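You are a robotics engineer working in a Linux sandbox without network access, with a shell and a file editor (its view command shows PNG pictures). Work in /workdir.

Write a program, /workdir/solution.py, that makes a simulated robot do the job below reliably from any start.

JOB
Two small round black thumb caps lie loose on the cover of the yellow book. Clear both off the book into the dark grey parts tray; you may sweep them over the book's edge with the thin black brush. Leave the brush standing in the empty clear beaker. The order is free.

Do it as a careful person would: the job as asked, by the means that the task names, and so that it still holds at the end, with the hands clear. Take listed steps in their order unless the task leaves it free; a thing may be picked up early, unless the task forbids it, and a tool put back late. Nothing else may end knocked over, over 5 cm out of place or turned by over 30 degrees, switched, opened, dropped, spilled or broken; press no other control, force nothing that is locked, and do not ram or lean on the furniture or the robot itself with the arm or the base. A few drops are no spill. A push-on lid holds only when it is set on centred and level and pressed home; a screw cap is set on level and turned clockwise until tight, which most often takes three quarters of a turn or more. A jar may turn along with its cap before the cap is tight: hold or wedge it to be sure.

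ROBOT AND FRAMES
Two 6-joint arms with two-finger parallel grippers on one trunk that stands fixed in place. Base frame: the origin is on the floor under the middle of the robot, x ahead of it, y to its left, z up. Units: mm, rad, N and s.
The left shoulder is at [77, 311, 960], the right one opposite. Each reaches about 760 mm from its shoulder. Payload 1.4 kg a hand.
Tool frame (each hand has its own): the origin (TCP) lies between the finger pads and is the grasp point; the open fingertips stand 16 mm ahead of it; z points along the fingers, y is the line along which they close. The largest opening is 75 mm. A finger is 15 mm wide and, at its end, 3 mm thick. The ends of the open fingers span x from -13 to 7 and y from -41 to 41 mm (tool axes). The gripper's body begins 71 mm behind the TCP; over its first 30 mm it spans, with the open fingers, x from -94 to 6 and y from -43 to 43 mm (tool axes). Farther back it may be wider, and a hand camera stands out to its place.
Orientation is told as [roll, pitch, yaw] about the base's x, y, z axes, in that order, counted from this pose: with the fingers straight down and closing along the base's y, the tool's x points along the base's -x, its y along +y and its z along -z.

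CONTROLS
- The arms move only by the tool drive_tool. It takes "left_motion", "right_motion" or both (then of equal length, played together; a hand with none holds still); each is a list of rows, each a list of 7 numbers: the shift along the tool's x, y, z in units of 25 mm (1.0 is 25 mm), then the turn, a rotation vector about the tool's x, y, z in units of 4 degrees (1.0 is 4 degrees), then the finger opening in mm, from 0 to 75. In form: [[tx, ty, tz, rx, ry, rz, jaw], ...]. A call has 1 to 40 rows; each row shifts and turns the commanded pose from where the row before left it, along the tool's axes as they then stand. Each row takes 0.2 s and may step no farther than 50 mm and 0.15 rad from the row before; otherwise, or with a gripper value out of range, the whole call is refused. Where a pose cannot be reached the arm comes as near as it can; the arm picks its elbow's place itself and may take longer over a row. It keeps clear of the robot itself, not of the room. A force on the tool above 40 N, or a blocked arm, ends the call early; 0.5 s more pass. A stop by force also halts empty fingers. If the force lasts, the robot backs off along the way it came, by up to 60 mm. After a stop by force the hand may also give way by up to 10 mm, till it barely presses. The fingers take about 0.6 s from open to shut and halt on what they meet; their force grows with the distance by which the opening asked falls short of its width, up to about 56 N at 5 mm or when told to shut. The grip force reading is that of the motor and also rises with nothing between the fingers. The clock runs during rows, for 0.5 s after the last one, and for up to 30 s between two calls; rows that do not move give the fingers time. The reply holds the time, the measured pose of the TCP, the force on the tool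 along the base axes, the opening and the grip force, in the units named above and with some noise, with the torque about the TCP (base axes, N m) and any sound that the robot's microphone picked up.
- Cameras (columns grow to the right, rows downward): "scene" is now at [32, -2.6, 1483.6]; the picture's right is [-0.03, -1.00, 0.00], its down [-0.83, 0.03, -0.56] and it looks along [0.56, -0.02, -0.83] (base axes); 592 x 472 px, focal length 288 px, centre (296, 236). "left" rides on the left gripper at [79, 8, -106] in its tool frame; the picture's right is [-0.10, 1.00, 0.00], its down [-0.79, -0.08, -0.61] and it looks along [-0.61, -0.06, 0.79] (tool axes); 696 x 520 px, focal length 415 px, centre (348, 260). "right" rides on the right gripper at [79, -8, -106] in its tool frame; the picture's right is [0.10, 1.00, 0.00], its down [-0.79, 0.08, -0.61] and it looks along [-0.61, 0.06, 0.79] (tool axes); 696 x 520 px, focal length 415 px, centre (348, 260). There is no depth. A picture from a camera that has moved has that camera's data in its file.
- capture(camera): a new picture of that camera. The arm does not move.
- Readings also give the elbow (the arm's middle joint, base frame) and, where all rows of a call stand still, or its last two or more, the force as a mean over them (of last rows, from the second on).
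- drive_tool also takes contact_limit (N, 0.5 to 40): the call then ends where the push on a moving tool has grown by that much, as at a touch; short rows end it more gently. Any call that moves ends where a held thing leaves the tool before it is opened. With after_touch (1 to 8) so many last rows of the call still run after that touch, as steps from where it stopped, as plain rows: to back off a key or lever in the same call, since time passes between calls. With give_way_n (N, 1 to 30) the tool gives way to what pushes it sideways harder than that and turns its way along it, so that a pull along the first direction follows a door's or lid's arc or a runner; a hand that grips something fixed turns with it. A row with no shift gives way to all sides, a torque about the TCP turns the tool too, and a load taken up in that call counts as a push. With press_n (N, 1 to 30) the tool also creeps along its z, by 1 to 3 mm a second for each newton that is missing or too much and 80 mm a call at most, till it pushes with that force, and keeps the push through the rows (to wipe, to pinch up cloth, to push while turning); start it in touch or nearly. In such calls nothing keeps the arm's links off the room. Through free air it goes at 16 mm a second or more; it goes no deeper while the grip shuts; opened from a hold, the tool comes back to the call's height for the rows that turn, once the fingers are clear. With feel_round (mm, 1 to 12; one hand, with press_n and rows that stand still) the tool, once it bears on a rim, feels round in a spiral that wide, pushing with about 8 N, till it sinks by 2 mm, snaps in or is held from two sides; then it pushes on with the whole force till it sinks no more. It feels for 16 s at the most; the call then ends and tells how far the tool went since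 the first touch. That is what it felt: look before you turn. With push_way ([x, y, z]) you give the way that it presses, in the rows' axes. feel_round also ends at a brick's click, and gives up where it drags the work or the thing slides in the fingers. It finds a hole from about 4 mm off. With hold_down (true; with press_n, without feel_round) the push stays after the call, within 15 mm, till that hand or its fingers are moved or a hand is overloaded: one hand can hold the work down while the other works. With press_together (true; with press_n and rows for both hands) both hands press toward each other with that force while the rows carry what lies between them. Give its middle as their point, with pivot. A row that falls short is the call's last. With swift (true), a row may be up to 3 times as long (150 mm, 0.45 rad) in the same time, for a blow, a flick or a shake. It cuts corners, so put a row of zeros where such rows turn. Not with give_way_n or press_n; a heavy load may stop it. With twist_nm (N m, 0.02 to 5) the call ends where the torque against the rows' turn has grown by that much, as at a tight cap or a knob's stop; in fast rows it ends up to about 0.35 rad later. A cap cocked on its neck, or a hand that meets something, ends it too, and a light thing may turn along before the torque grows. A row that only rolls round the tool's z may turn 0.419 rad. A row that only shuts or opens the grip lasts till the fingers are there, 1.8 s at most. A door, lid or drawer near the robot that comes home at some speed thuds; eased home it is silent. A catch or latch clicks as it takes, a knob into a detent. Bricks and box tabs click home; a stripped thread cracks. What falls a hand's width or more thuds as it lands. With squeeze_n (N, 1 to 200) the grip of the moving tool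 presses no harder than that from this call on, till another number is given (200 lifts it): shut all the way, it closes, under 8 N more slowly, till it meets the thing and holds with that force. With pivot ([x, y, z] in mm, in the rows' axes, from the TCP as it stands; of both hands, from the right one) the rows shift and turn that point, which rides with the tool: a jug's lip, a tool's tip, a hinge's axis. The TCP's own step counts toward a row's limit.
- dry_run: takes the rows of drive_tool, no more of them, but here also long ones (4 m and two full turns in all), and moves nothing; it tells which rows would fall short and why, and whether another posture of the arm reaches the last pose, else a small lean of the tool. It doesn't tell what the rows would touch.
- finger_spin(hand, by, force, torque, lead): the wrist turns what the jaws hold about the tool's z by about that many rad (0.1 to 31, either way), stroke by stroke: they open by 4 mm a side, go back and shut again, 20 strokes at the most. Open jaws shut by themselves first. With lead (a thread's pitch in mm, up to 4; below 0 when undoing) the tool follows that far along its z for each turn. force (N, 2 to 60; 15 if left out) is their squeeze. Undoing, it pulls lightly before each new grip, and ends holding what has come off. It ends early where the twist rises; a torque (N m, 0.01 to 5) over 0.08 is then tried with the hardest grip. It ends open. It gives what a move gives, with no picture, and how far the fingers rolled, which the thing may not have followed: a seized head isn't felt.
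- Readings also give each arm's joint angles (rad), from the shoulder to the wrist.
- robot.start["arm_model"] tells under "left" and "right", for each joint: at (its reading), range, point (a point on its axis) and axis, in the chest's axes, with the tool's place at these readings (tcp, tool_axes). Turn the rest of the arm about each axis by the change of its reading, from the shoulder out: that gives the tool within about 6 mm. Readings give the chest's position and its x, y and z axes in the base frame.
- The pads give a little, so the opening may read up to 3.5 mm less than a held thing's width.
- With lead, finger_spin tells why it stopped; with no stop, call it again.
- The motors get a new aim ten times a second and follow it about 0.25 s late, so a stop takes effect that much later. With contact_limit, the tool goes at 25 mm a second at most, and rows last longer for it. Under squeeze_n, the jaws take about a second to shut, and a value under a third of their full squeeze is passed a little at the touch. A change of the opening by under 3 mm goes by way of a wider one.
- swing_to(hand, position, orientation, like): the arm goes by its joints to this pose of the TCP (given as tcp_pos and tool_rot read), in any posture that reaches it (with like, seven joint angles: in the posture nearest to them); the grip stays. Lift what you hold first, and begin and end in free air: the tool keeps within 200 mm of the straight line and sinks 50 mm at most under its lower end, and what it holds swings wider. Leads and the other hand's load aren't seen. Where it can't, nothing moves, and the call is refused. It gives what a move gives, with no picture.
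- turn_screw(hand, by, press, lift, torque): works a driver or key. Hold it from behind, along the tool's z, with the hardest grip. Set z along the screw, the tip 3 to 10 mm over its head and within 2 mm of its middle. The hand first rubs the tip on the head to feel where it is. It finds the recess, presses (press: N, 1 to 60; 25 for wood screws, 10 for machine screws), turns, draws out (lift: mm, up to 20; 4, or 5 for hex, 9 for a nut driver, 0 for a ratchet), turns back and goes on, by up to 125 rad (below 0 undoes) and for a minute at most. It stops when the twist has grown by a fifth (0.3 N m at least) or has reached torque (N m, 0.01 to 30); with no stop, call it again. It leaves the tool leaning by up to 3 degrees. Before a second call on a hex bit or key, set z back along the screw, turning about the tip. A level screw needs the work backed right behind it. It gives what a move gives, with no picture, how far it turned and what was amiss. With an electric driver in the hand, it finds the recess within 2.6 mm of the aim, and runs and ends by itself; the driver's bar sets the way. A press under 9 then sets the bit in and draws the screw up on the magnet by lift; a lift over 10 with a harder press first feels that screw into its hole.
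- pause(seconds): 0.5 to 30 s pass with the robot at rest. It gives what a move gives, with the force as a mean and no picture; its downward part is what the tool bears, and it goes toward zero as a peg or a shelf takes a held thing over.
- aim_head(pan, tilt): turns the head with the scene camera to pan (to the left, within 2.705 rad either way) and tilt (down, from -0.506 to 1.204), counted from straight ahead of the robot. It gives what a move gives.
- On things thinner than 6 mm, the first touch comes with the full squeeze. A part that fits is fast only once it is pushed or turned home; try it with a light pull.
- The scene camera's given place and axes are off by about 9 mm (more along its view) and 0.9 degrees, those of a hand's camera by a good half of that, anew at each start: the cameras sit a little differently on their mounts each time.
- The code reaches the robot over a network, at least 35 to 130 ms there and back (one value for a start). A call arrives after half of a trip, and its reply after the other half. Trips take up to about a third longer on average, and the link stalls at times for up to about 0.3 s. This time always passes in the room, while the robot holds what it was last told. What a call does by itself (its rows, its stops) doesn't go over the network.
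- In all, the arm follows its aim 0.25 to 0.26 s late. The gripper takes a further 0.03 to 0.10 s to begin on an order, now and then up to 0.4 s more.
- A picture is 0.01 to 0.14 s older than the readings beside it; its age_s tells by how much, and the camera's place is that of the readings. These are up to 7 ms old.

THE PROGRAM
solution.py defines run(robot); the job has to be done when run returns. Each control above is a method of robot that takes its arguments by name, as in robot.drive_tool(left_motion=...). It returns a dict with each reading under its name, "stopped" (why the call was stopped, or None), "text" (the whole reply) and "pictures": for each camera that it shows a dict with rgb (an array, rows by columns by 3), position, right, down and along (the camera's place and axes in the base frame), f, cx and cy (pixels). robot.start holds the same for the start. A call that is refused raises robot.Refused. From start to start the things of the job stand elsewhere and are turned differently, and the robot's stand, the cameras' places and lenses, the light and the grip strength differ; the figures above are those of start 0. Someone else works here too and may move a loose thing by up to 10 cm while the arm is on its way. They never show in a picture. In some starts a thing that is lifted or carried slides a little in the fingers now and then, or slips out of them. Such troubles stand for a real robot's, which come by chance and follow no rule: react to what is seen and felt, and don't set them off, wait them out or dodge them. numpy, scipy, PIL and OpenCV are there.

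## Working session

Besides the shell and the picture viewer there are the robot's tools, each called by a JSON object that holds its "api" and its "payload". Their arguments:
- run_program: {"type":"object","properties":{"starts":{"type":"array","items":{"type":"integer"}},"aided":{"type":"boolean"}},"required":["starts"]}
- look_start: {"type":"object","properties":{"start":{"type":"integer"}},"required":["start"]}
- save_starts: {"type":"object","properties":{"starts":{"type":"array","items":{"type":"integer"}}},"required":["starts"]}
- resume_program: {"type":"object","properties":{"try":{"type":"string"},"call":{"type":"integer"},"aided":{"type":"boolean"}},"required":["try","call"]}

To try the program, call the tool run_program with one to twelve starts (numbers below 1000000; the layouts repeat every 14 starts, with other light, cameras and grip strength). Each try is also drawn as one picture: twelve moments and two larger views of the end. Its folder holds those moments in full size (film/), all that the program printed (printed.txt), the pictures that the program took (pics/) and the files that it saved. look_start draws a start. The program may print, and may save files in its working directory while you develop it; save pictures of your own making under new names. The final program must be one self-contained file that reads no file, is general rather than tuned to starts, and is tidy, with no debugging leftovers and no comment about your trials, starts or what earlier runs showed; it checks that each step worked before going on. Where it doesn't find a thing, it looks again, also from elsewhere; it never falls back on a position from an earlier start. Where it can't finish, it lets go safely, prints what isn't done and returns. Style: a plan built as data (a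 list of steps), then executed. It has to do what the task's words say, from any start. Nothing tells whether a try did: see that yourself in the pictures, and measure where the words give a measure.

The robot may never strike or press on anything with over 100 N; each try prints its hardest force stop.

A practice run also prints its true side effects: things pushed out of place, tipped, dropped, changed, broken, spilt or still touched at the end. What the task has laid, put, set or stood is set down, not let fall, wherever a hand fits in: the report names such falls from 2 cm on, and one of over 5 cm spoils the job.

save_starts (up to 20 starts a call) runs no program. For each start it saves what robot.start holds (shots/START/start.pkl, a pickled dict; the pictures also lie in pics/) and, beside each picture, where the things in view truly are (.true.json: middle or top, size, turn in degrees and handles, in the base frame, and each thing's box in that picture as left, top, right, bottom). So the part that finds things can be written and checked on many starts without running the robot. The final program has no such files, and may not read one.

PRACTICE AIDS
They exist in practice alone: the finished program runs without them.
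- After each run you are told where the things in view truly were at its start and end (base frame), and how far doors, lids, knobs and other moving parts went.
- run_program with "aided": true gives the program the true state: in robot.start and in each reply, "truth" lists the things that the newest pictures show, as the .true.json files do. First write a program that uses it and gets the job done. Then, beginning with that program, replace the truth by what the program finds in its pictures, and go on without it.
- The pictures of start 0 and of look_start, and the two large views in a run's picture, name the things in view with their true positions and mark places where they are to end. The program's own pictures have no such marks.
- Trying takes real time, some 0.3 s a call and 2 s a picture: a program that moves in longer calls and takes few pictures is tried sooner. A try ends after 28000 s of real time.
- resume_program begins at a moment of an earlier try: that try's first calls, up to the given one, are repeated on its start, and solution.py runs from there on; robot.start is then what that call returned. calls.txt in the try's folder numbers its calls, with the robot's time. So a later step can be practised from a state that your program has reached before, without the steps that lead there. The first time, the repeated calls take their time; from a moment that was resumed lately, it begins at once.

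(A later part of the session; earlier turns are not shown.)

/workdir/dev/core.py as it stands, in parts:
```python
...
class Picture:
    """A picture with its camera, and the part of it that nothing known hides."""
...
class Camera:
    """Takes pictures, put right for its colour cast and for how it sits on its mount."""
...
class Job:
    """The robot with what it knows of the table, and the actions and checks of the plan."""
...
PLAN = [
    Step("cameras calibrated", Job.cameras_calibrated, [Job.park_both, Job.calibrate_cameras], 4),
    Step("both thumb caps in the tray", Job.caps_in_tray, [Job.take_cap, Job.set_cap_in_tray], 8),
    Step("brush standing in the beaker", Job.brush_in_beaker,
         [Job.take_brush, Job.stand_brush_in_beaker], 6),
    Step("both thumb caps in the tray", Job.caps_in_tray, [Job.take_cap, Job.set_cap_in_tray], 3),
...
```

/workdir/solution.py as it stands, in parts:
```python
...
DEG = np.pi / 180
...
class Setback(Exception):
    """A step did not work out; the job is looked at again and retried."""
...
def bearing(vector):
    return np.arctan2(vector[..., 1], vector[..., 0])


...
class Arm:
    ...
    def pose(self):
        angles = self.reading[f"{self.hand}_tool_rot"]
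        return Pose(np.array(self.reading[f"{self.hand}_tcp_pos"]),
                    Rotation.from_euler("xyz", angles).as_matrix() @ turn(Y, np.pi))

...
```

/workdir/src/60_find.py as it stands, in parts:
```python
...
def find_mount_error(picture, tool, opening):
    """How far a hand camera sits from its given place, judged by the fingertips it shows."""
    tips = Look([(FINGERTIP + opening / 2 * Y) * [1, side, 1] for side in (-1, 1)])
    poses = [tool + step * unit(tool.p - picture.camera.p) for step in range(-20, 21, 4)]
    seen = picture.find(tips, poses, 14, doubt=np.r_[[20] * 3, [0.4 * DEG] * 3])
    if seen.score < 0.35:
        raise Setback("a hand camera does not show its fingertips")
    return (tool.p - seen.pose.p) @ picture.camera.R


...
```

```bash
cd /workdir && cat src/70_job.py
```

```text
# ---------------------------------------------------------------- the robot at its job

PARK = {hand: Pose(np.array([280.0, 450 * side, 1000]), tool_axes(0, 0.3))
        for hand, side in SIDE.items()}
OTHER = {"left": "right", "right": "left"}
# Ways to see the table: the head's pan and tilt, or a hand and the y that it looks at.
OVERVIEWS = [("scene", (0.0, 0.8)), ("scene", (-0.1, 0.45)), ("scene", (0.35, 0.65)),
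             ("scene", (-0.5, 0.65)), ("right", -180), ("left", 100)]


class Camera:
    """Takes pictures, put right for its colour cast and for how it sits on its mount."""

    def __init__(self, robot, name, arm=None):
        self.robot, self.name, self.arm = robot, name, arm
        self.gain, self.mount_error = np.full(3, 1 / 128), np.zeros(3)
        self.calibrated = False

    def picture(self):
        shot = self.robot.capture(camera=self.name)["pictures"][self.name]
        picture = Picture(shot, self.gain, self.mount_error)
        if self.arm and self.calibrated:
            picture.wobble = 3.5 * DEG
            picture.cover(self.arm.pose, hand_shape(self.arm.width))
        return picture

    def calibrate(self):
        picture = self.picture()
        if self.arm:
            self.mount_error += find_mount_error(picture, self.arm.pose, self.arm.width)
        self.gain *= table_gain(picture)
        self.calibrated = True


class Job:
    """The robot with what it knows of the table, and the actions and checks of the plan."""

    def __init__(self, robot):
        self.robot = robot
        self.arms = {hand: Arm(robot, hand) for hand in SIDE}
        self.cameras = {name: Camera(robot, name, self.arms.get(name)) for name in (*SIDE, "scene")}
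        self.layout = Layout()
        self.grip = None            # how the thing in hand was taken
        self.brush_look = BRUSH_LOOK
        self.setbacks = 0

    # ---- looking

    def park(self, hand):
        arm = self.arms[hand]
        if not self.parked(hand):
            arm.travel(PARK[hand], self.layout)
        if arm.opening < 75:
            arm.set_fingers(75)

    def parked(self, hand):
        return np.linalg.norm(self.arms[hand].pose.p - PARK[hand].p) < 25

    def park_both(self):
        for hand in SIDE:
            self.park(hand)

    def hands_clear(self):
        return all(map(self.parked, SIDE))

    def calibrate_cameras(self):
        self.robot.aim_head(pan=0.0, tilt=0.8)
        for camera in self.cameras.values():
            if not camera.calibrated:
                if camera.arm and self.setbacks:
                    camera.arm.travel(Pose(PARK[camera.name].p + [30, 0, 30],
                                           tool_axes(0, 0.3 + 0.1 * self.setbacks)), self.layout)
                camera.calibrate()

    def cameras_calibrated(self):
        return all(camera.calibrated for camera in self.cameras.values())

    def look(self, hand, target, distance, tilt, heading=None):
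        """Bring an open hand's camera to bear on a target and take a picture."""
        arm = self.arms[hand]
        arm.travel(viewpoint(self.layout, hand, self.arms[OTHER[hand]], target, distance, tilt,
                             heading), self.layout)
        if arm.opening < 75:
            arm.set_fingers(75)
        return self.cameras[hand].picture()

    def survey(self, *names):
        """Find the things afresh, looking from more places until the named ones are found."""
        self.park_both()
        self.layout = Layout(beaker_filled=self.layout.beaker_filled)
        for count in range(len(OVERVIEWS)):
            camera, aim = OVERVIEWS[(self.setbacks // 2 + count) % len(OVERVIEWS)]
            if camera == "scene":
                self.robot.aim_head(pan=aim[0], tilt=aim[1])
                find_things(self.cameras[camera].picture(), self.layout)
            else:
                find_things(self.look(camera, WORK_MIDDLE + aim * Y, 470, 0), self.layout)
                self.park(camera)
            if all(getattr(self.layout, name) for name in names):
                break

    def require(self, *names):
        for name in names:
            if not getattr(self.layout, name):
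                raise Setback(f"no {name} in sight")

    # ---- holding

    def grasp(self, grip, widths, squeeze, shape):
        """Shut the fingers on a thing whose points are given in its own frame, and lift it."""
        arm = self.arms[grip.hand]
        arm.set_fingers(0, squeeze_n=squeeze)
        if not widths[0] < arm.width < widths[1]:
            arm.set_fingers(arm.width + 25)
            raise Setback("the fingers missed")
        held = arm.pose.inverse() @ grip.thing
        held.p[1] = 0
        arm.load = held.outward(shape)
        self.grip = replace(grip, tool=arm.pose, thing=arm.pose @ held)
        arm.slide(grip.tool + 24 * Z, SLOW)

    def release(self, retreat=STANDOFF * Z):
        arm = self.arms[self.grip.hand]
        arm.load, self.grip = np.empty((0, 3)), None
        arm.set_fingers(max(arm.width + 12, CAP_RELEASE))
        arm.slide(arm.pose + retreat)

    def put_back(self):
        """Set the thing in hand down where it was taken from."""
        arm, tool = self.arms[self.grip.hand], self.grip.tool
        if arm.width > EMPTY_WIDTH:
            self.park(OTHER[arm.hand])
            arm.travel(tool + 24 * Z, self.layout, GENTLE, ample=20)
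            arm.settle(tool + 6 * Z, 3)
            arm.slide(tool, SLOW)
        self.release()

    def recover(self):
        """After a setback: empty the hands safely, draw them back and doubt what was seen."""
        self.setbacks += 1
        for _ in range(4):
            try:
                if self.grip:
                    self.put_back()
                self.park_both()
                self.layout = Layout(beaker_filled=self.layout.beaker_filled)
                return
            except Setback as setback:
                print(f"While drawing back: {setback}")

    # ---- the caps

    def caps_in_tray(self):
        """Look for both caps, from more places if need be, and tell whether they are in the tray."""
        if not self.layout.tray:
            self.survey("book", "tray", "beaker")
        self.require("book", "tray")
        layout, caps = self.layout, []
        first = "left" if self.parked("right") else "right"
        for hand, distance in ((first, 330), (OTHER[first], 330), (OTHER[first], 450), (first, 450)):
            self.park(OTHER[hand])
            picture = self.look(hand, (layout.book.p + layout.tray.p) / 2, distance, 0)
            tray = find_tray(picture, layout.tray, 50)
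            if tray.score < 0.5:
                raise Setback("the tray is not where it was")
            picture.camera += layout.tray.p - tray.pose.p
            caps = max(caps, list(islice(find_resting_caps(picture, layout, distance > 400), 2)),
                       key=len)
            if len(caps) == 2:
                break
        layout.caps = caps
        return sum(map(layout.in_tray, caps)) == 2

    def take_cap(self):
        """Close in on a loose cap, measuring it anew from two heights, and lift it."""
        loose = [cap for cap in self.layout.caps if not self.layout.in_tray(cap)]
        if not loose:
            raise Setback("a thumb cap is not in sight")
        grip = best_grip((grip for cap in loose for grip in cap_grips(self.layout, cap)), "cap")
        arm, cap = self.arms[grip.hand], grip.thing
        self.park(OTHER[grip.hand])
        arm.opening = CAP_OPENING
        arm.travel(grip.tool + STANDOFF * Z, self.layout)
        self.layout.caps = [other for other in self.layout.caps if other is not cap]

        picture = self.cameras[grip.hand].picture()
        seen = islice(find_caps(picture, lambda look: find_near(picture, look, cap, 50, look.yaws)), 2)
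        seen = sorted(seen, key=lambda match: np.linalg.norm(match.pose.p - cap.p))
        if not seen or np.linalg.norm(seen[0].pose.p - cap.p) > 42:
            raise Setback("the cap is not where it was")
        self.layout = self.layout.shifted(seen[0].pose.p - cap.p)
        self.layout.caps = [match.pose for match in seen[1:]] or self.layout.caps
        tips = (CAP_TIP_HEIGHT if seen[0].look is CAP_LOOK else 5) * Z
        tool = fingertips_at(seen[0].pose.p + tips, grip.tool.R)
        if self.layout.clearance(tool.outward(finger_points(CAP_OPENING))) < -3:
            raise Setback("something is in the fingers' way")
        arm.settle(tool + 22 * Z, 3)

        near = find_near(self.cameras[grip.hand].picture(), seen[0].look, seen[0].pose, 8)
        if near.score < 0.35:
            raise Setback("the cap is not where it was")
        tool = fingertips_at(near.pose.p + tips, tool.R)
        arm.settle(tool)
        self.grasp(replace(grip, tool=tool, thing=Pose(near.pose.p)), (12, 29), 25,
                   lathed((CAP_RADIUS, 0)))

    def set_cap_in_tray(self):
        """Carry the cap low over the tray, measure the tray from there and set the cap down."""
        hand, taken = self.grip.hand, self.grip.tool
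        arm, foot, tilt = self.arms[hand], taken.inward(self.grip.thing.p), np.arccos(-taken.R[2, 2])
        place, _ = cap_place(self.layout, hand, foot, tilt)
        arm.travel(tray_lookout(self.layout, hand, place), self.layout, GENTLE, ample=10)
        picture = self.cameras[hand].picture()
        picture.cover(arm.pose @ taken.inverse() @ self.grip.thing, CAP_LOOK.parts, 8)
        tray = find_tray(picture, self.layout.tray, 30)
        if tray.score < 0.4:
            raise Setback("the tray is not where it was")
        self.layout = self.layout.shifted(tray.pose.p - self.layout.tray.p)
        self.layout.tray = tray.pose.levelled()
        place, cost = cap_place(self.layout, hand, foot, tilt)
        if not np.isfinite(cost):
            raise Setback("no place in the tray can be reached")
        arm.slide(place + STANDOFF * Z)
        arm.settle(place + 10 * Z, 2.5)
        arm.slide(place, SLOW)
        self.release()

    # ---- the brush

    def brush_in_beaker(self):
        """Tell whether the brush has left the table and is seen standing in the beaker."""
        self.survey("beaker")
        self.require("beaker")
        if not self.layout.brush:
            for hand, distance in (("right", 300), ("left", 380), ("right", 400)):
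                self.park(OTHER[hand])
                picture = self.look(hand, self.layout.beaker.p + 50 * Z, distance, 20 * DEG)
                rim = find_near(picture, BEAKER_LOOK, self.layout.beaker, 45)
                if rim.score > 0.28 and find_standing_brush(picture, rim.pose).score > 0.5:
                    return True
        self.layout.beaker_filled = False
        return False

    def take_brush(self):
        """Find the brush's ends, pinch it near one of them off the table, and lift it."""
        if not (self.layout.brush and self.layout.tray):
            self.survey("beaker", "brush", "tray")
        self.require("beaker", "brush")
        brush = self.layout.brush
        hand = "left" if brush.p[1] > 100 else "right"
        across = brush.R[:, 1] * np.sign(brush.R[:, 1] @ (brush.p - shoulder(hand)))
        seen = find_lying_brush(self.look(hand, brush.p, 290, 0, bearing(across)), brush)
        if seen.score < 0.6:
            raise Setback("the brush is not where it was")
        self.brush_look = seen.look
        self.layout.brush = Pose(brush.p, seen.pose.levelled().R)
        grip = best_grip(brush_grips(self.layout), "brush")
        arm = self.arms[grip.hand]
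        self.park(OTHER[grip.hand])
        arm.opening = BRUSH_OPENING
        arm.travel(grip.tool + (STANDOFF + 15) * Z, self.layout)

        near = find_near(self.cameras[grip.hand].picture(), seen.look,
                         grip.thing + (seen.pose.p - brush.p) / 2, 25, np.arange(-6, 7, 3) * DEG)
        if near.score < 0.22:
            raise Setback("the brush is not where it was")
        self.layout = replace(self.layout.shifted(near.pose.p - brush.p), brush=None)
        brush = near.pose.levelled()
        tool = brush @ grip.thing.inverse() @ grip.tool
        arm.slide(tool + STANDOFF * Z)
        arm.settle(tool + 14 * Z, 2)
        arm.slide(tool + -7 * Z, SLOW)
        brush += (arm.pose.p[2] - tool.p[2]) * Z
        self.grasp(replace(grip, tool=tool, thing=brush), (3.5, 19), 200, np.vstack(seen.look.parts))

    def sight_beaker(self, picture, arm, held):
        """How much farther the beaker is from the brush's tip than reckoned, across the view."""
        beaker = self.layout.beaker
        brush = find_held_brush(picture, self.brush_look, arm.pose, held)
        rim = find_near(picture, BEAKER_LOOK, beaker, 50)
        if brush.score < 0.45 or rim.score < 0.33:
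            return None
        tip = Pose(held.inward(brush_tip(held)[0]))
        top = Pose(BEAKER_HEIGHT * Z)
        return (picture.across((beaker @ top).p) @ ((rim.pose @ top).p - (beaker @ top).p)
                - picture.across((arm.pose @ held @ tip).p)
                @ ((brush.pose @ tip).p - (arm.pose @ held @ tip).p))

    def watch(self, hand):
        """Pictures of the beaker's mouth from the head and from the free hand."""
        mouth = self.layout.beaker.p + BEAKER_HEIGHT * Z
        yield self.cameras["scene"].picture()
        for heading in (80, 40, 105):
            yield self.look(hand, mouth, 450, 30 * DEG, -SIDE[hand] * heading * DEG)

    def stand_brush_in_beaker(self):
        """Turn the brush upright, line it up with the beaker by sight, lower it and let go."""
        arm, held = self.arms[self.grip.hand], self.grip.tool.inverse() @ self.grip.thing
        over, inside, cost = brush_place(self.layout, arm.hand, held)
        if not np.isfinite(cost):
            raise Setback("the beaker cannot be reached")
        arm.travel(over, self.layout, GENTLE, ample=35)
        arm.settle(over, 3)
        weights, misses = [], []
        for picture in self.watch(OTHER[arm.hand]):
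            miss = self.sight_beaker(picture, arm, held)
            if miss is not None:
                weights.append(picture.across(self.layout.beaker.p + BEAKER_HEIGHT * Z))
                misses.append(miss)
            if len(misses) == 9:
                break
        if not misses:
            raise Setback("the brush is not seen over the beaker")
        shift = np.linalg.solve(sum(weights) + 0.03 * np.eye(3), sum(misses))
        self.layout.beaker += shift
        arm.settle(over + shift, 2.5)
        arm.slide(inside + (shift + 12 * Z), SLOW)
        arm.settle(inside + (shift + 12 * Z), 3)
        arm.slide(inside + shift, SLOW)
        self.release(60 * Z - 30 * inside.R[:, 2])
        self.layout.beaker_filled = True


# ---------------------------------------------------------------- the plan

@dataclass
class Step:
    """Something that is to hold, how to tell, and the actions that bring it nearer."""
    goal: str
    holds: Callable
    actions: list
    attempts: int


PLAN = [
    Step("cameras calibrated", Job.cameras_calibrated, [Job.park_both, Job.calibrate_cameras], 4),
    Step("both thumb caps in the tray", Job.caps_in_tray, [Job.take_cap, Job.set_cap_in_tray], 8),
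    Step("brush standing in the beaker", Job.brush_in_beaker,
         [Job.take_brush, Job.stand_brush_in_beaker], 6),
    Step("both thumb caps in the tray", Job.caps_in_tray, [Job.take_cap, Job.set_cap_in_tray], 3),
    Step("hands clear", Job.hands_clear, [Job.park_both], 3),
]


def carry_out(job, step):
    """Act until the step's goal is seen to hold or its attempts are used up."""
    for attempts_left in range(step.attempts, -1, -1):
        try:
            if step.holds(job):
                return True
            for action in step.actions if attempts_left else []:
                action(job)
        except Setback as setback:
            print(f"Setback on the way to '{step.goal}': {setback}")
            job.recover()
    return False


def run(robot):
    job = Job(robot)
    outcome = {step.goal: carry_out(job, step) for step in PLAN}
    for goal, done in outcome.items():
        print(f"{'Done' if done else 'NOT done'}: {goal}")
```

```bash
cd /workdir && ls dev runs | head -80 && cat mk py && cat dev/data.py dev/layouts.py dev/viz.py dev/mont.py && cat dev/t_see.py | head -60
```

```text
dev:
__pycache__
aided_main.py
collect.py
core.py
data.py
kin0.py
layouts.py
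lib0.py
mont.py
over.py
plancheck.py
probe1.py
t_f.py
t_f2.py
t_fing.py
t_fing2.py
t_fing3.py
t_grips.py
t_hand.py
t_head.py
t_rim.py
t_rim2.py
t_rim3.py
t_see.py
t_see2.py
t_see3.py
t_show.py
t_show2.py
t_zoom.py
t_zoom2.py
t_zoom3.py
t_zoom4.py
truepose.py
viz.py

runs:
002_start0
003_start0
004_start0
004_start10
004_start12
004_start7
005_start7
006_start10
007_start10
007_start3
007_start5
008_start0
008_start2
008_start4
009_start0
010_start20
010_start21
010_start22
010_start23
010_start25
010_start27
010_start29
010_start31
#!/bin/sh
cd /workdir && cat src/*.py > dev/core.py
#!/bin/bash
PYTHONPATH=$PYTHONPATH:/workdir/dev:/workdir exec python3 "$@"
import pickle,json,glob,numpy as np
def start_pics(rng=range(20)):
    for s in rng:
        d=pickle.load(open(f'/workdir/shots/{s}/start.pkl','rb'))
        for cam in ('scene','left','right'):
            yield s,cam,d,d['pictures'][cam],json.load(open(f'/workdir/shots/{s}/pics/000_{cam}.true.json'))['things']
def log(name): return pickle.load(open(f'/workdir/runs/{name}/log.pkl','rb'))
import json,numpy as np
def from_truth(S,things):
    L=S.Layout()
    for t in things:
        n=t['name']
        if n=='grey parts tray':
            p=np.array([*t['top'][:2],763.]); L.tray=S.Pose(p,S.turn(S.Z,t['yaw']*S.DEG))
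            L.book=S.Pose(p+[-46,98,0],S.turn(S.Z,12*S.DEG)); L.notebook=S.Pose(p+[-30,74,-13],S.turn(S.Z,np.pi/2))
        if n=='beaker': L.beaker=S.Pose(np.array([*t['top'][:2],750.]))
        if 'foot_top_z' not in t: continue
        P=S.Pose(np.array([*t['centre'][:2],t['foot_top_z'][0]]),S.turn(S.Z,t['yaw']*S.DEG))
        if n=='thumb cap': L.caps.append(S.Pose(P.p))
        if n=='antistatic brush': L.brush=P
        if n=='lab beaker': L.beaker=S.Pose(P.p+2*P.R[:,0])
    return L
def start(S,s): return from_truth(S,json.load(open(f'/workdir/shots/{s}/pics/000_scene.true.json'))['things'])
import numpy as np,cv2
from mont import mont
def overlay(P,items,scale=1,crop=None,gamma=.7):
    im=(np.clip(P.rgb/2,0,1)**gamma*255).astype(np.uint8)
    im=cv2.resize(im,None,fx=scale,fy=scale,interpolation=cv2.INTER_CUBIC)
    for shape,pose,col in items:
        try: pts,n=P.outline(shape,pose,120)
        except Exception: continue
        for u in (P.project(pts)+.5)*scale-.5:
            if abs(u).max()<1e4: cv2.circle(im,(int(round(u[0])),int(round(u[1]))),1,col,-1)
    if crop is not None:
        c,r=crop; c=(np.array(c)*scale).astype(int); r=(np.array(r)*np.ones(2)*scale).astype(int)
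        m=int(r.max()); im=cv2.copyMakeBorder(im,m,m,m,m,0); c=np.clip(c,0,np.array(im.shape[1::-1])-2*m)+m
        im=im[c[1]-r[1]:c[1]+r[1],c[0]-r[0]:c[0]+r[0]]
    return np.ascontiguousarray(im[::-1,::-1]) if P.rgb.shape[0]==520 else im
import numpy as np, cv2
def mont(ims,path,cols=3,scale=1.0,gamma=0.7,labels=None):
    out=[]
    for i,im in enumerate(ims):
        im=np.ascontiguousarray(im)
        if im.ndim==2: im=np.dstack([im]*3)
        im=(255*(im/255.)**gamma).astype(np.uint8)
        if scale!=1: im=cv2.resize(im,None,fx=scale,fy=scale,interpolation=cv2.INTER_AREA if scale<1 else cv2.INTER_CUBIC)
        if labels: cv2.putText(im,str(labels[i]),(4,16),0,.5,(0,255,0),1)
        out.append(im)
    H=max(i.shape[0] for i in out);W=max(i.shape[1] for i in out)
    rows=-(-len(out)//cols); M=np.zeros((rows*H,cols*W,3),np.uint8)
    for i,im in enumerate(out): M[i//cols*H:i//cols*H+im.shape[0],i%cols*W:i%cols*W+im.shape[1]]=im
    cv2.imwrite(path,M[...,::-1])
import sys,time,os
from data import *; from core import *; from viz import *; import core as S, layouts
np.set_printoptions(precision=1,suppress=True,linewidth=200)
def tool_of(d,c): return Pose(np.array(d[c+'_tcp_pos']),Rotation.from_euler('xyz',d[c+'_tool_rot']).as_matrix()@turn(Y,np.pi))
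def calib(pic,T,w):
    P=Picture(pic,1/128,np.zeros(3)); m=find_mount_error(P,T,w)
    if m is None: print('NO MOUNT'); m=np.zeros(3)
    P=Picture(pic,1/128,m); P.cover(T,hand_shape(75)); return table_gain(P)/128,m
def pictures(name,tags=None):
    s=int(name.split('start')[1]); Lg=log(name); cal={}
    P=Picture([l for l in Lg if l['cam']=='scene'][0]['pic'],1/128,np.zeros(3)); cal['scene']=(table_gain(P)/128,np.zeros(3))
    parks=[l for l in Lg if l.get('tag')=='park']
    for l in parks[:2]:
        p,R,w=l['arms'][l['cam']]; cal[l['cam']]=calib(l['pic'],Pose(p,R),w)
    if not parks:
      for _,c,d,pic,t in start_pics([s]):
        if c!='scene': cal[c]=calib(pic,tool_of(d,c),d[c+'_width'])
    for i,l in enumerate(Lg):
        if tags and l.get('tag') not in tags: continue
        c=l['cam']; P=Picture(l['pic'],*cal[c]); P.wobble=0 if c=='scene' else 3.5*DEG
        if c!='scene':
            if 'arms' in l: p,R,w=l['arms'][c]; T=Pose(p,R)
            else: d=l['read']; w=d[c+'_width']; T=tool_of(d,c)
            P.cover(T,hand_shape(w)); P.tool=T
        yield i,l,P
R10=['010_start%d'%s for s in (20,21,22,23,25,27,29,31)]
```

```bash
cd /workdir && tail -120 solution.py; ls runs/010_start*/ | head -40
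```

```text
        rows = []
        for pose in poses:
            way = line(self.command, pose, int(effort(self.command, pose) / 1.6) + 2)
            steps = way[:-1].inverse() @ way[1:]
            rows += np.column_stack([steps.p / 25, Rotation.from_matrix(steps.R).as_rotvec() / (4 * DEG),
                                     np.full(len(steps.p), self.opening)]).tolist()
            self.command = pose
        for first in range(0, len(rows), 40):
            options[f"{self.hand}_motion"] = rows[first:first + 40]
            self.reading = self.robot.drive_tool(**options)
            if self.reading["stopped"] or "out of reach" in self.reading["text"]:
                self.restart()
                raise Setback(self.reading["stopped"] or f"the {self.hand} arm fell short")

    def set_fingers(self, opening, **options):
        self.opening = opening
        self.drive([self.command] * 2, **options)

    def follow(self, path, speed):
        """Run through joint angles, easing in and out and leading each joint by its stiction."""
        leads = [self.lead]
        for change in np.diff(path, axis=0):
            leads.append(np.clip(leads[-1] + 3 * change, -STICTION, STICTION))
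        self.lead = leads[-1]
        aims = path + leads + self.trim
        aims[0] = joints_for(self.hand, self.command)[0]
        poses = tool_pose(self.hand, aims)
        way = np.r_[0, np.cumsum(effort(poses[:-1], poses[1:]))]
        share = np.linspace(0, 1, int(way[-1] / speed) + 2)[1:]
        stops = way[-1] * np.r_[share ** 2 * (3 - 2 * share), 1]
        rows = tool_pose(self.hand, np.column_stack([np.interp(stops, way, a) for a in aims.T]))
        self.drive([rows[i] for i in range(len(stops))])

    def slide(self, goal, speed=GENTLE):
        """Move the tool in a straight line."""
        path, margin = joints_for(self.hand, line(self.pose, goal))
        if margin[1:].min() < -0.1:
            raise Setback(f"the {self.hand} arm cannot reach")
        self.follow(path, speed)

    def settle(self, goal, tolerance=1.5):
        """Move straight to a pose in free air, and correct until the readings agree with it."""
        self.slide(goal, SLOW)
        for _ in range(4):
            if np.linalg.norm(self.pose.p - goal.p) < tolerance:
                break
            miss = joints_for(self.hand, goal)[0] - joints_for(self.hand, self.pose)[0]
            self.trim = np.clip(self.trim + 0.6 * miss, -0.04, 0.04)
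            self.slide(goal, SLOW)

    def travel(self, goal, layout, speed=FAST, ample=45):
        """Go by the joints to a pose, rising and arching as far as the things require."""
        points = np.vstack([finger_points(max(self.width, self.opening)), HAND_BODY, self.load])
        start, arch = self.pose, np.outer(np.sin(np.linspace(0, np.pi, 40)), [0, -1, 0, 0, 0, 0])
        for first, last, middle in sorted(product((0, 15, 35, 70, 120, 200), repeat=3), key=sum):
            up, up_margin = joints_for(self.hand, line(start, start + first * Z))
            down, down_margin = joints_for(self.hand, line(goal + last * Z, goal))
            if min(up_margin.min(), down_margin.min()) < min(-0.05, up_margin[0]):
                continue
            path = np.vstack([up, np.linspace(up[-1], down[0], 40) + arch * middle / 400, down])
            swept = tool_pose(self.hand, path).outward(points)
            gaps = layout.clearance(swept)
            needed = np.min([gaps[end] - 2 + 0.2 * np.abs(swept - swept[end]).max(axis=(1, 2))
                             for end in (0, -1)], axis=0)
            if np.all(gaps >= np.minimum(needed, ample)):
                return self.follow(path, speed)
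        raise Setback(f"the {self.hand} arm finds no free way")


def viewpoint(layout, hand, target, distance, tilt, heading=None):
    """A tool pose whose camera has the target just beyond the fingertips."""
    radial = bearing(target - shoulder(hand))
    swing, lean = grid(np.arange(-90, 91, 10) * DEG, np.arange(-20, 51, 5) * DEG)
    axes = tool_axes((radial if heading is None else heading) + swing, tilt + lean)
    tool = Pose(target - axes @ (np.array([79, 0, -106]) + distance * turn(Y, -22 * DEG) @ Z), axes)
    cost = strain(hand, tool) + swing ** 2 + 4 * lean ** 2
    hand_points = np.vstack([finger_points(75), HAND_BODY])
    best, total = cheapest(
        cost, lambda i: tightness(layout.clearance(tool[i].outward(hand_points)), 20, 50))
    if not np.isfinite(total):
        raise Setback(f"the {hand} hand finds no place to look from")
    return tool[best]




import sys,pickle; sys.path.insert(0,'/workdir/dev')
import layouts
np.set_printoptions(precision=1,suppress=True,linewidth=170)
class NS: pass
S=NS(); S.__dict__.update(globals())
def run(robot):
    log=[]
    try: go(robot,log)
    finally: pickle.dump(log,open('log.pkl','wb'))
def go(robot,log):
    A={h:Arm(robot,h) for h in SIDE}
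    park={h:Pose(np.array([280.,450*SIDE[h],1000]),tool_axes(0,.3)) for h in SIDE}
    def shot(tag,cam):
        c=robot.capture(camera=cam)
        log.append(dict(tag=tag,cam=cam,arms={h:(a.pose.p,a.pose.R,a.width) for h,a in A.items()},pic=c['pictures'][cam],truth=c['truth']))
        return layouts.from_truth(S,c['truth'])
    L=Layout()
    for h,a in A.items(): a.travel(park[h],L); shot('park',h)
    robot.aim_head(pan=0,tilt=.9); L=shot('head','scene')
    robot.aim_head(pan=-.1,tilt=.45); shot('head2','scene')
    c=min(L.caps,key=lambda c:c.p[0]); g=cap_grip(replace(L,caps=[x for x in L.caps if x is not c]),c); a=A[g.hand]; h=g.hand
    a.travel(viewpoint(L,h,(L.book.p+L.tray.p)/2,300,10*DEG),L); shot('stack',h)
    a.opening=CAP_OPENING
    a.travel(g.tool+STANDOFF*Z,L); shot('cap_above',h)
    tool,cost=cap_place(L,h,g.tool.inward(c.p),np.arccos(-g.tool.R[2,2])); a.opening=17
    a.travel(tool+50*Z,L); shot('tray_above',h)
    a.opening=75; a.travel(park[h],L)
    o=A['left']; o.travel(viewpoint(L,'left',L.beaker.p+60*Z,480,45*DEG,-75*DEG),L); shot('watch','left'); o.travel(park['left'],L)
    a=A['right']; h='right'
    a.travel(viewpoint(L,h,L.beaker.p+95*Z,200,25*DEG),L); shot('beaker',h)
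    b=L.brush; L.brush=None
    g=brush_grips(L,b)[0]
    a.opening=BRUSH_OPENING
    a.travel(g.tool+STANDOFF*Z,L); shot('brush_above',h)
runs/010_start20/:
calls.txt
film
film.png
log.pkl
pics
printed.txt
solution.py

runs/010_start21/:
calls.txt
film
film.png
log.pkl
pics
printed.txt
solution.py

runs/010_start22/:
calls.txt
film
film.png
log.pkl
pics
printed.txt
solution.py

runs/010_start23/:
calls.txt
film
film.png
log.pkl
pics
printed.txt
solution.py

runs/010_start25/:
calls.txt
film
film.png
```

```bash
cd /workdir && sed -i 's/if seen.score < 0.35:\n        raise Setback("a hand camera/X/' src/60_find.py && python3 - <<'E'
import re
p='/workdir/src/60_find.py'; s=open(p).read()
s=s.replace('''    if seen.score < 0.35:
        raise Setback("a hand camera''','''    if seen.score < 0.45:
        raise Setback("a hand camera''')
open(p,'w').write(s)
E
cat > dev/wrap.py <<'E'


# ======== development wrapper
import sys as _sys, pickle as _pickle, time as _time, traceback as _tb
np.set_printoptions(precision=1, suppress=True, linewidth=170)
_LOG = []; _JOB = []; _T = [0.0]; _EV = []
def _lookname(look):
    for k, v in globals().items():
        if v is look and k.endswith('LOOK'): return k
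        if isinstance(v, list) and k.endswith('LOOKS'):
            for i, w in enumerate(v):
                if w is look: return f'{k}[{i}]'
    return None
def _plain(L): return {k: ((v.p.copy(), v.R.copy()) if isinstance(v, Pose) else [(c.p.copy(), c.R.copy()) for c in v] if isinstance(v, list) else v) for k, v in vars(L).items()}
class _Robot:
    def __init__(s, r): s.r = r; s.start = r.start; s.Refused = r.Refused; s.last = None; s.n = 0
    def __getattr__(s, name):
        f = getattr(s.r, name)
        def g(**k):
            out = f(**k); s.last = out; s.n += 1; _T[0] = out.get('time_s', _T[0])
            if name == 'drive_tool':
                h = 'left' if 'left_motion' in k else 'right'
                _EV.append(dict(n=s.n, t=_T[0], hand=h, rows=len(k[h + '_motion']), pos=out[h + '_tcp_pos'], force=out[h + '_force'], width=out[h + '_width'], text=out['text'],
                                where=[f.name for f in _tb.extract_stack() if f.name not in ('g', 'w')][-6:]))
                for ln in out['text'].split('\n'):
                    if 'sound' in ln.lower() or 'heard' in ln.lower(): print('      SOUND', s.n, ln)
            return out
        return g
_pic0 = Camera.picture
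def _pic(self):
    P = _pic0(self); c = self.robot.last; job = _JOB[0]
    names = [f.name for f in _tb.extract_stack()]
    tag = [n for n in names if n in vars(Job) and n not in ('look', 'watch')][-1]
    P.entry = dict(tag=tag, cam=self.name, pic=c['pictures'][self.name], truth=c.get('truth'), gain=self.gain.copy(), mount=self.mount_error.copy(), calibrated=self.calibrated,
                   arms={h: (a.pose.p, a.pose.R, a.width) for h, a in job.arms.items()}, finds=[], layout=_plain(job.layout), call=self.robot.n, t=_T[0],
                   grip=job.grip and (job.grip.hand, (job.grip.tool.p, job.grip.tool.R), (job.grip.thing.p, job.grip.thing.R)))
    _LOG.append(P.entry); print(f'   pic {len(_LOG) - 1} {tag} {self.name} call {self.robot.n}')
    return P
Camera.picture = _pic
_find0 = Picture.find
def _find(self, look, *a, **k):
    t = _time.process_time(); m = _find0(self, look, *a, **k); n = _lookname(look)
    if hasattr(self, 'entry'): self.entry['finds'].append((n, m.pose.p, m.pose.R, float(m.score), self.camera.p.copy()))
    print(f'      {n} {m.score:.2f} {m.pose.p} {bearing(m.pose.R[:, 0]) / DEG:.0f} ({_time.process_time() - t:.1f}s)')
    return m
Picture.find = _find
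def _trace(name):
    f = getattr(Job, name)
    def w(self, *a, **k):
        print(f'[{_T[0]:.0f}s #{self.robot.n}] {name}')
        r = f(self, *a, **k)
        if name == 'grasp': print('   width', self.arms[self.grip.hand].width, self.grip.hand, 'tool', self.grip.tool.p, 'tilt %.0f' % (np.arccos(-self.grip.tool.R[2, 2]) / DEG), 'cost %.1f' % self.grip.cost)
        if r is not None: print('   ->', r)
        return r
    setattr(Job, name, w)
    for s in PLAN:
        s.actions = [w if x is f else x for x in s.actions]
        if s.holds is f: s.holds = w
for _n in vars(Job).copy():
    if _n not in ('__init__', 'park', 'parked', 'park_both', 'look', 'require', 'watch', 'cameras_calibrated', 'hands_clear') and callable(getattr(Job, _n)) and not _n.startswith('__'): _trace(_n)
_init0 = Job.__init__
def _init(self, robot): _init0(self, robot); _JOB[:] = [self]
Job.__init__ = _init
_run0 = run
def run(robot):
    try: _run0(_Robot(robot))
    finally:
        _pickle.dump(_LOG, open('log.pkl', 'wb')); _pickle.dump(_EV, open('ev.pkl', 'wb'))
E
cat > mkdev <<'E'
#!/bin/sh
cd /workdir && ./mk && cat src/*.py dev/wrap.py > solution.py && python3 -c "import ast;ast.parse(open('solution.py').read())"
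E
chmod +x mkdev; ./mkdev; df -h /workdir | tail -1
```

```text
/dev/vda        252G  2.2G   80G   3% /
```

{"api": "run_program", "payload": {"starts": [0], "aided": true}}

```text
start 0: the program ran to its end; ended at 870 s after 257 calls; force stops 0; side effects: none; picture: runs/011_start0/film.png
truly, at the start (base frame, mm): thumb cap middle [630.0, 139.0, 794.0], turned -145.0 degrees; grey parts tray top [680.0, 26.0, 764.0], turned 0.0 degrees; thumb cap middle [689.0, 104.0, 794.0], turned 140.0 degrees; antistatic brush middle [534.0, -116.0, 758.0], turned -63.0 degrees; beaker top [710.0, -121.0, 754.0], turned -128.0 degrees; lab beaker middle [711.0, -120.0, 797.0], turned -128.0 degrees
truly, at the end (base frame, mm): thumb cap middle [686.0, 12.0, 773.0], turned -134.0 degrees; grey parts tray top [681.0, 26.0, 764.0], turned 0.0 degrees; thumb cap middle [682.0, 14.0, 791.0], turned 143.0 degrees; antistatic brush middle [762.0, -108.0, 758.0], turned 62.0 degrees; beaker top [710.0, -121.0, 754.0], turned -128.0 degrees
truly, parts that move: thumb stick turns from 0 (shut) to 20 (open) degrees: -0 at the start, -0 to -0 on the way, -0 at the end; thumb stick turns from 0 (shut) to 20 (open) degrees: -0 at the start, -0 to -0 on the way, -0 at the end; tweezer leg turns from 0 (shut) to 4 (open) degrees: -0 at the start, -0 to -0 on the way, -0 at the end; swivel cap turns from 0 (shut) to 360 (open) degrees: -0 at the start, -0 to -0 on the way, -0 at the end; ribbon cable turns from 0 (shut) to 50 (open) degrees: 0.1 at the start, 0.1 to 0.1 on the way, 0.1 at the end; ribbon loop turns from 0 (shut) to 50 (open) degrees: -0 at the start, -0 to -0 on the way, -0 at the end; flex contact pad turns from 0 (shut) to 50 (open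) degrees: 1.5 at the start, 1.5 to 1.5 on the way, 1.5 at the end; flex tail turns from 0 (shut) to 50 (open) degrees: -0 at the start, -0 to -0 on the way, -0 at the end
    BRUSH_LOOK 0.58 [ 791.3 -144.7  741.6] 65 (15.7s)
      BOOK_LOOK 0.90 [640.4 110.5 766.3] 13 (8.1s)
      TRAY_LOOK 0.79 [683.4   9.8 770.6] -2 (4.4s)
      NOTEBOOK_LOOK 0.32 [667.2  83.1 745.1] 87 (0.8s)
   pic 82 survey scene call 247
      BEAKER_LOOK 0.18 [757.4 383.5 728.8] 1 (0.7s)
      BRUSH_LOOK 0.65 [ 743.  -102.5  770.1] 62 (4.6s)
   pic 83 survey scene call 249
      BEAKER_LOOK 0.52 [ 704.2 -123.5  755.7] 1 (0.7s)
      BRUSH_LOOK 0.66 [ 739.4 -108.7  770.4] 61 (4.9s)
   pic 84 caps_in_tray left call 251
      TRAY_LOOK 0.73 [684.3  14.  768.6] -1 (0.3s)
      CAP_LOOK 0.56 [677.    4.  781.7] 0 (0.2s)
      CAP_LOOK 0.56 [677.7   3.5 780.1] -5 (0.2s)
      CAP_LOOK 0.37 [596.1  87.9 780.5] 0 (0.2s)
      CAP_LOOK 0.33 [654.2 -29.1 756.6] -3 (0.2s)
      CAP_LOOKS[1] 0.47 [749.7  12.4 788.9] -3 (0.3s)
      CAP_LOOKS[1] 0.33 [715.6  38.  774.1] 1 (0.2s)
      CAP_LOOKS[2] 0.43 [759.1   7.3 782.3] 158 (1.0s)
      CAP_LOOKS[2] 0.42 [724.8 -20.3 770.5] -30 (0.3s)
   pic 85 caps_in_tray right call 254
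      TRAY_LOOK 0.69 [696.2  42.9 756.9] -5 (0.4s)
      CAP_LOOK 0.27 [712.5  16.3 780.2] 0 (0.3s)
      CAP_LOOK 0.62 [682.5 -21.2 775.4] 5 (0.3s)
      CAP_LOOK 0.27 [712.5  16.3 780.2] 0 (0.3s)
      CAP_LOOK 0.34 [750.9  36.2 758.1] 1 (0.3s)
      CAP_LOOKS[1] 0.30 [671.2  68.8 789.9] -3 (0.3s)
      CAP_LOOKS[1] 0.42 [742.  -25.6 757.2] -0 (0.3s)
      CAP_LOOKS[2] 0.46 [710.2  15.2 781.3] 33 (0.8s)
      CAP_LOOKS[2] 0.49 [740.5  31.1 764.2] 29 (0.4s)
   pic 86 caps_in_tray right call 256
      TRAY_LOOK 0.68 [699.5  42.8 753.9] -4 (0.3s)
      CAP_LOOK 0.35 [628.7  20.9 784.3] -1 (0.2s)
      CAP_LOOK 0.63 [679.8 -21.6 779.7] -1 (0.1s)
      CAP_LOOK 0.61 [682.8 -20.3 777. ] -0 (0.4s)
      CAP_LOOK 0.35 [628.7  20.9 784.3] -1 (0.2s)
      CAP_LOOK 0.36 [655.   41.  755.7] -1 (0.1s)
      CAP_LOOK 0.47 [803.  -89.5 746.2] 2 (0.4s)
      CAP_LOOKS[1] 0.36 [671.6  73.2 793.4] -1 (0.2s)
      CAP_LOOKS[1] 0.44 [742.5 -25.4 755.5] -2 (0.1s)
      CAP_LOOKS[1] 0.60 [936.4  69.1 748.7] 1 (0.4s)
      CAP_LOOKS[2] 0.51 [701.1  10.3 792.9] 30 (0.6s)
      CAP_LOOKS[2] 0.53 [749.4 -20.5 754.7] 54 (0.3s)
      CAP_LOOKS[2] 0.66 [ 750.2 -102.5  781.5] 57 (2.4s)
      CAP_LOOKS[2] 0.51 [701.1  10.3 792.9] 30 (0.6s)
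      CAP_LOOKS[2] 0.53 [749.4 -20.5 754.7] 54 (0.3s)
      CAP_LOOKS[2] 0.67 [920.6  67.3 756.8] 38 (2.4s)
   -> False
Done: cameras calibrated
NOT done: both thumb caps in the tray
Done: brush standing in the beaker
Done: hands clear
```

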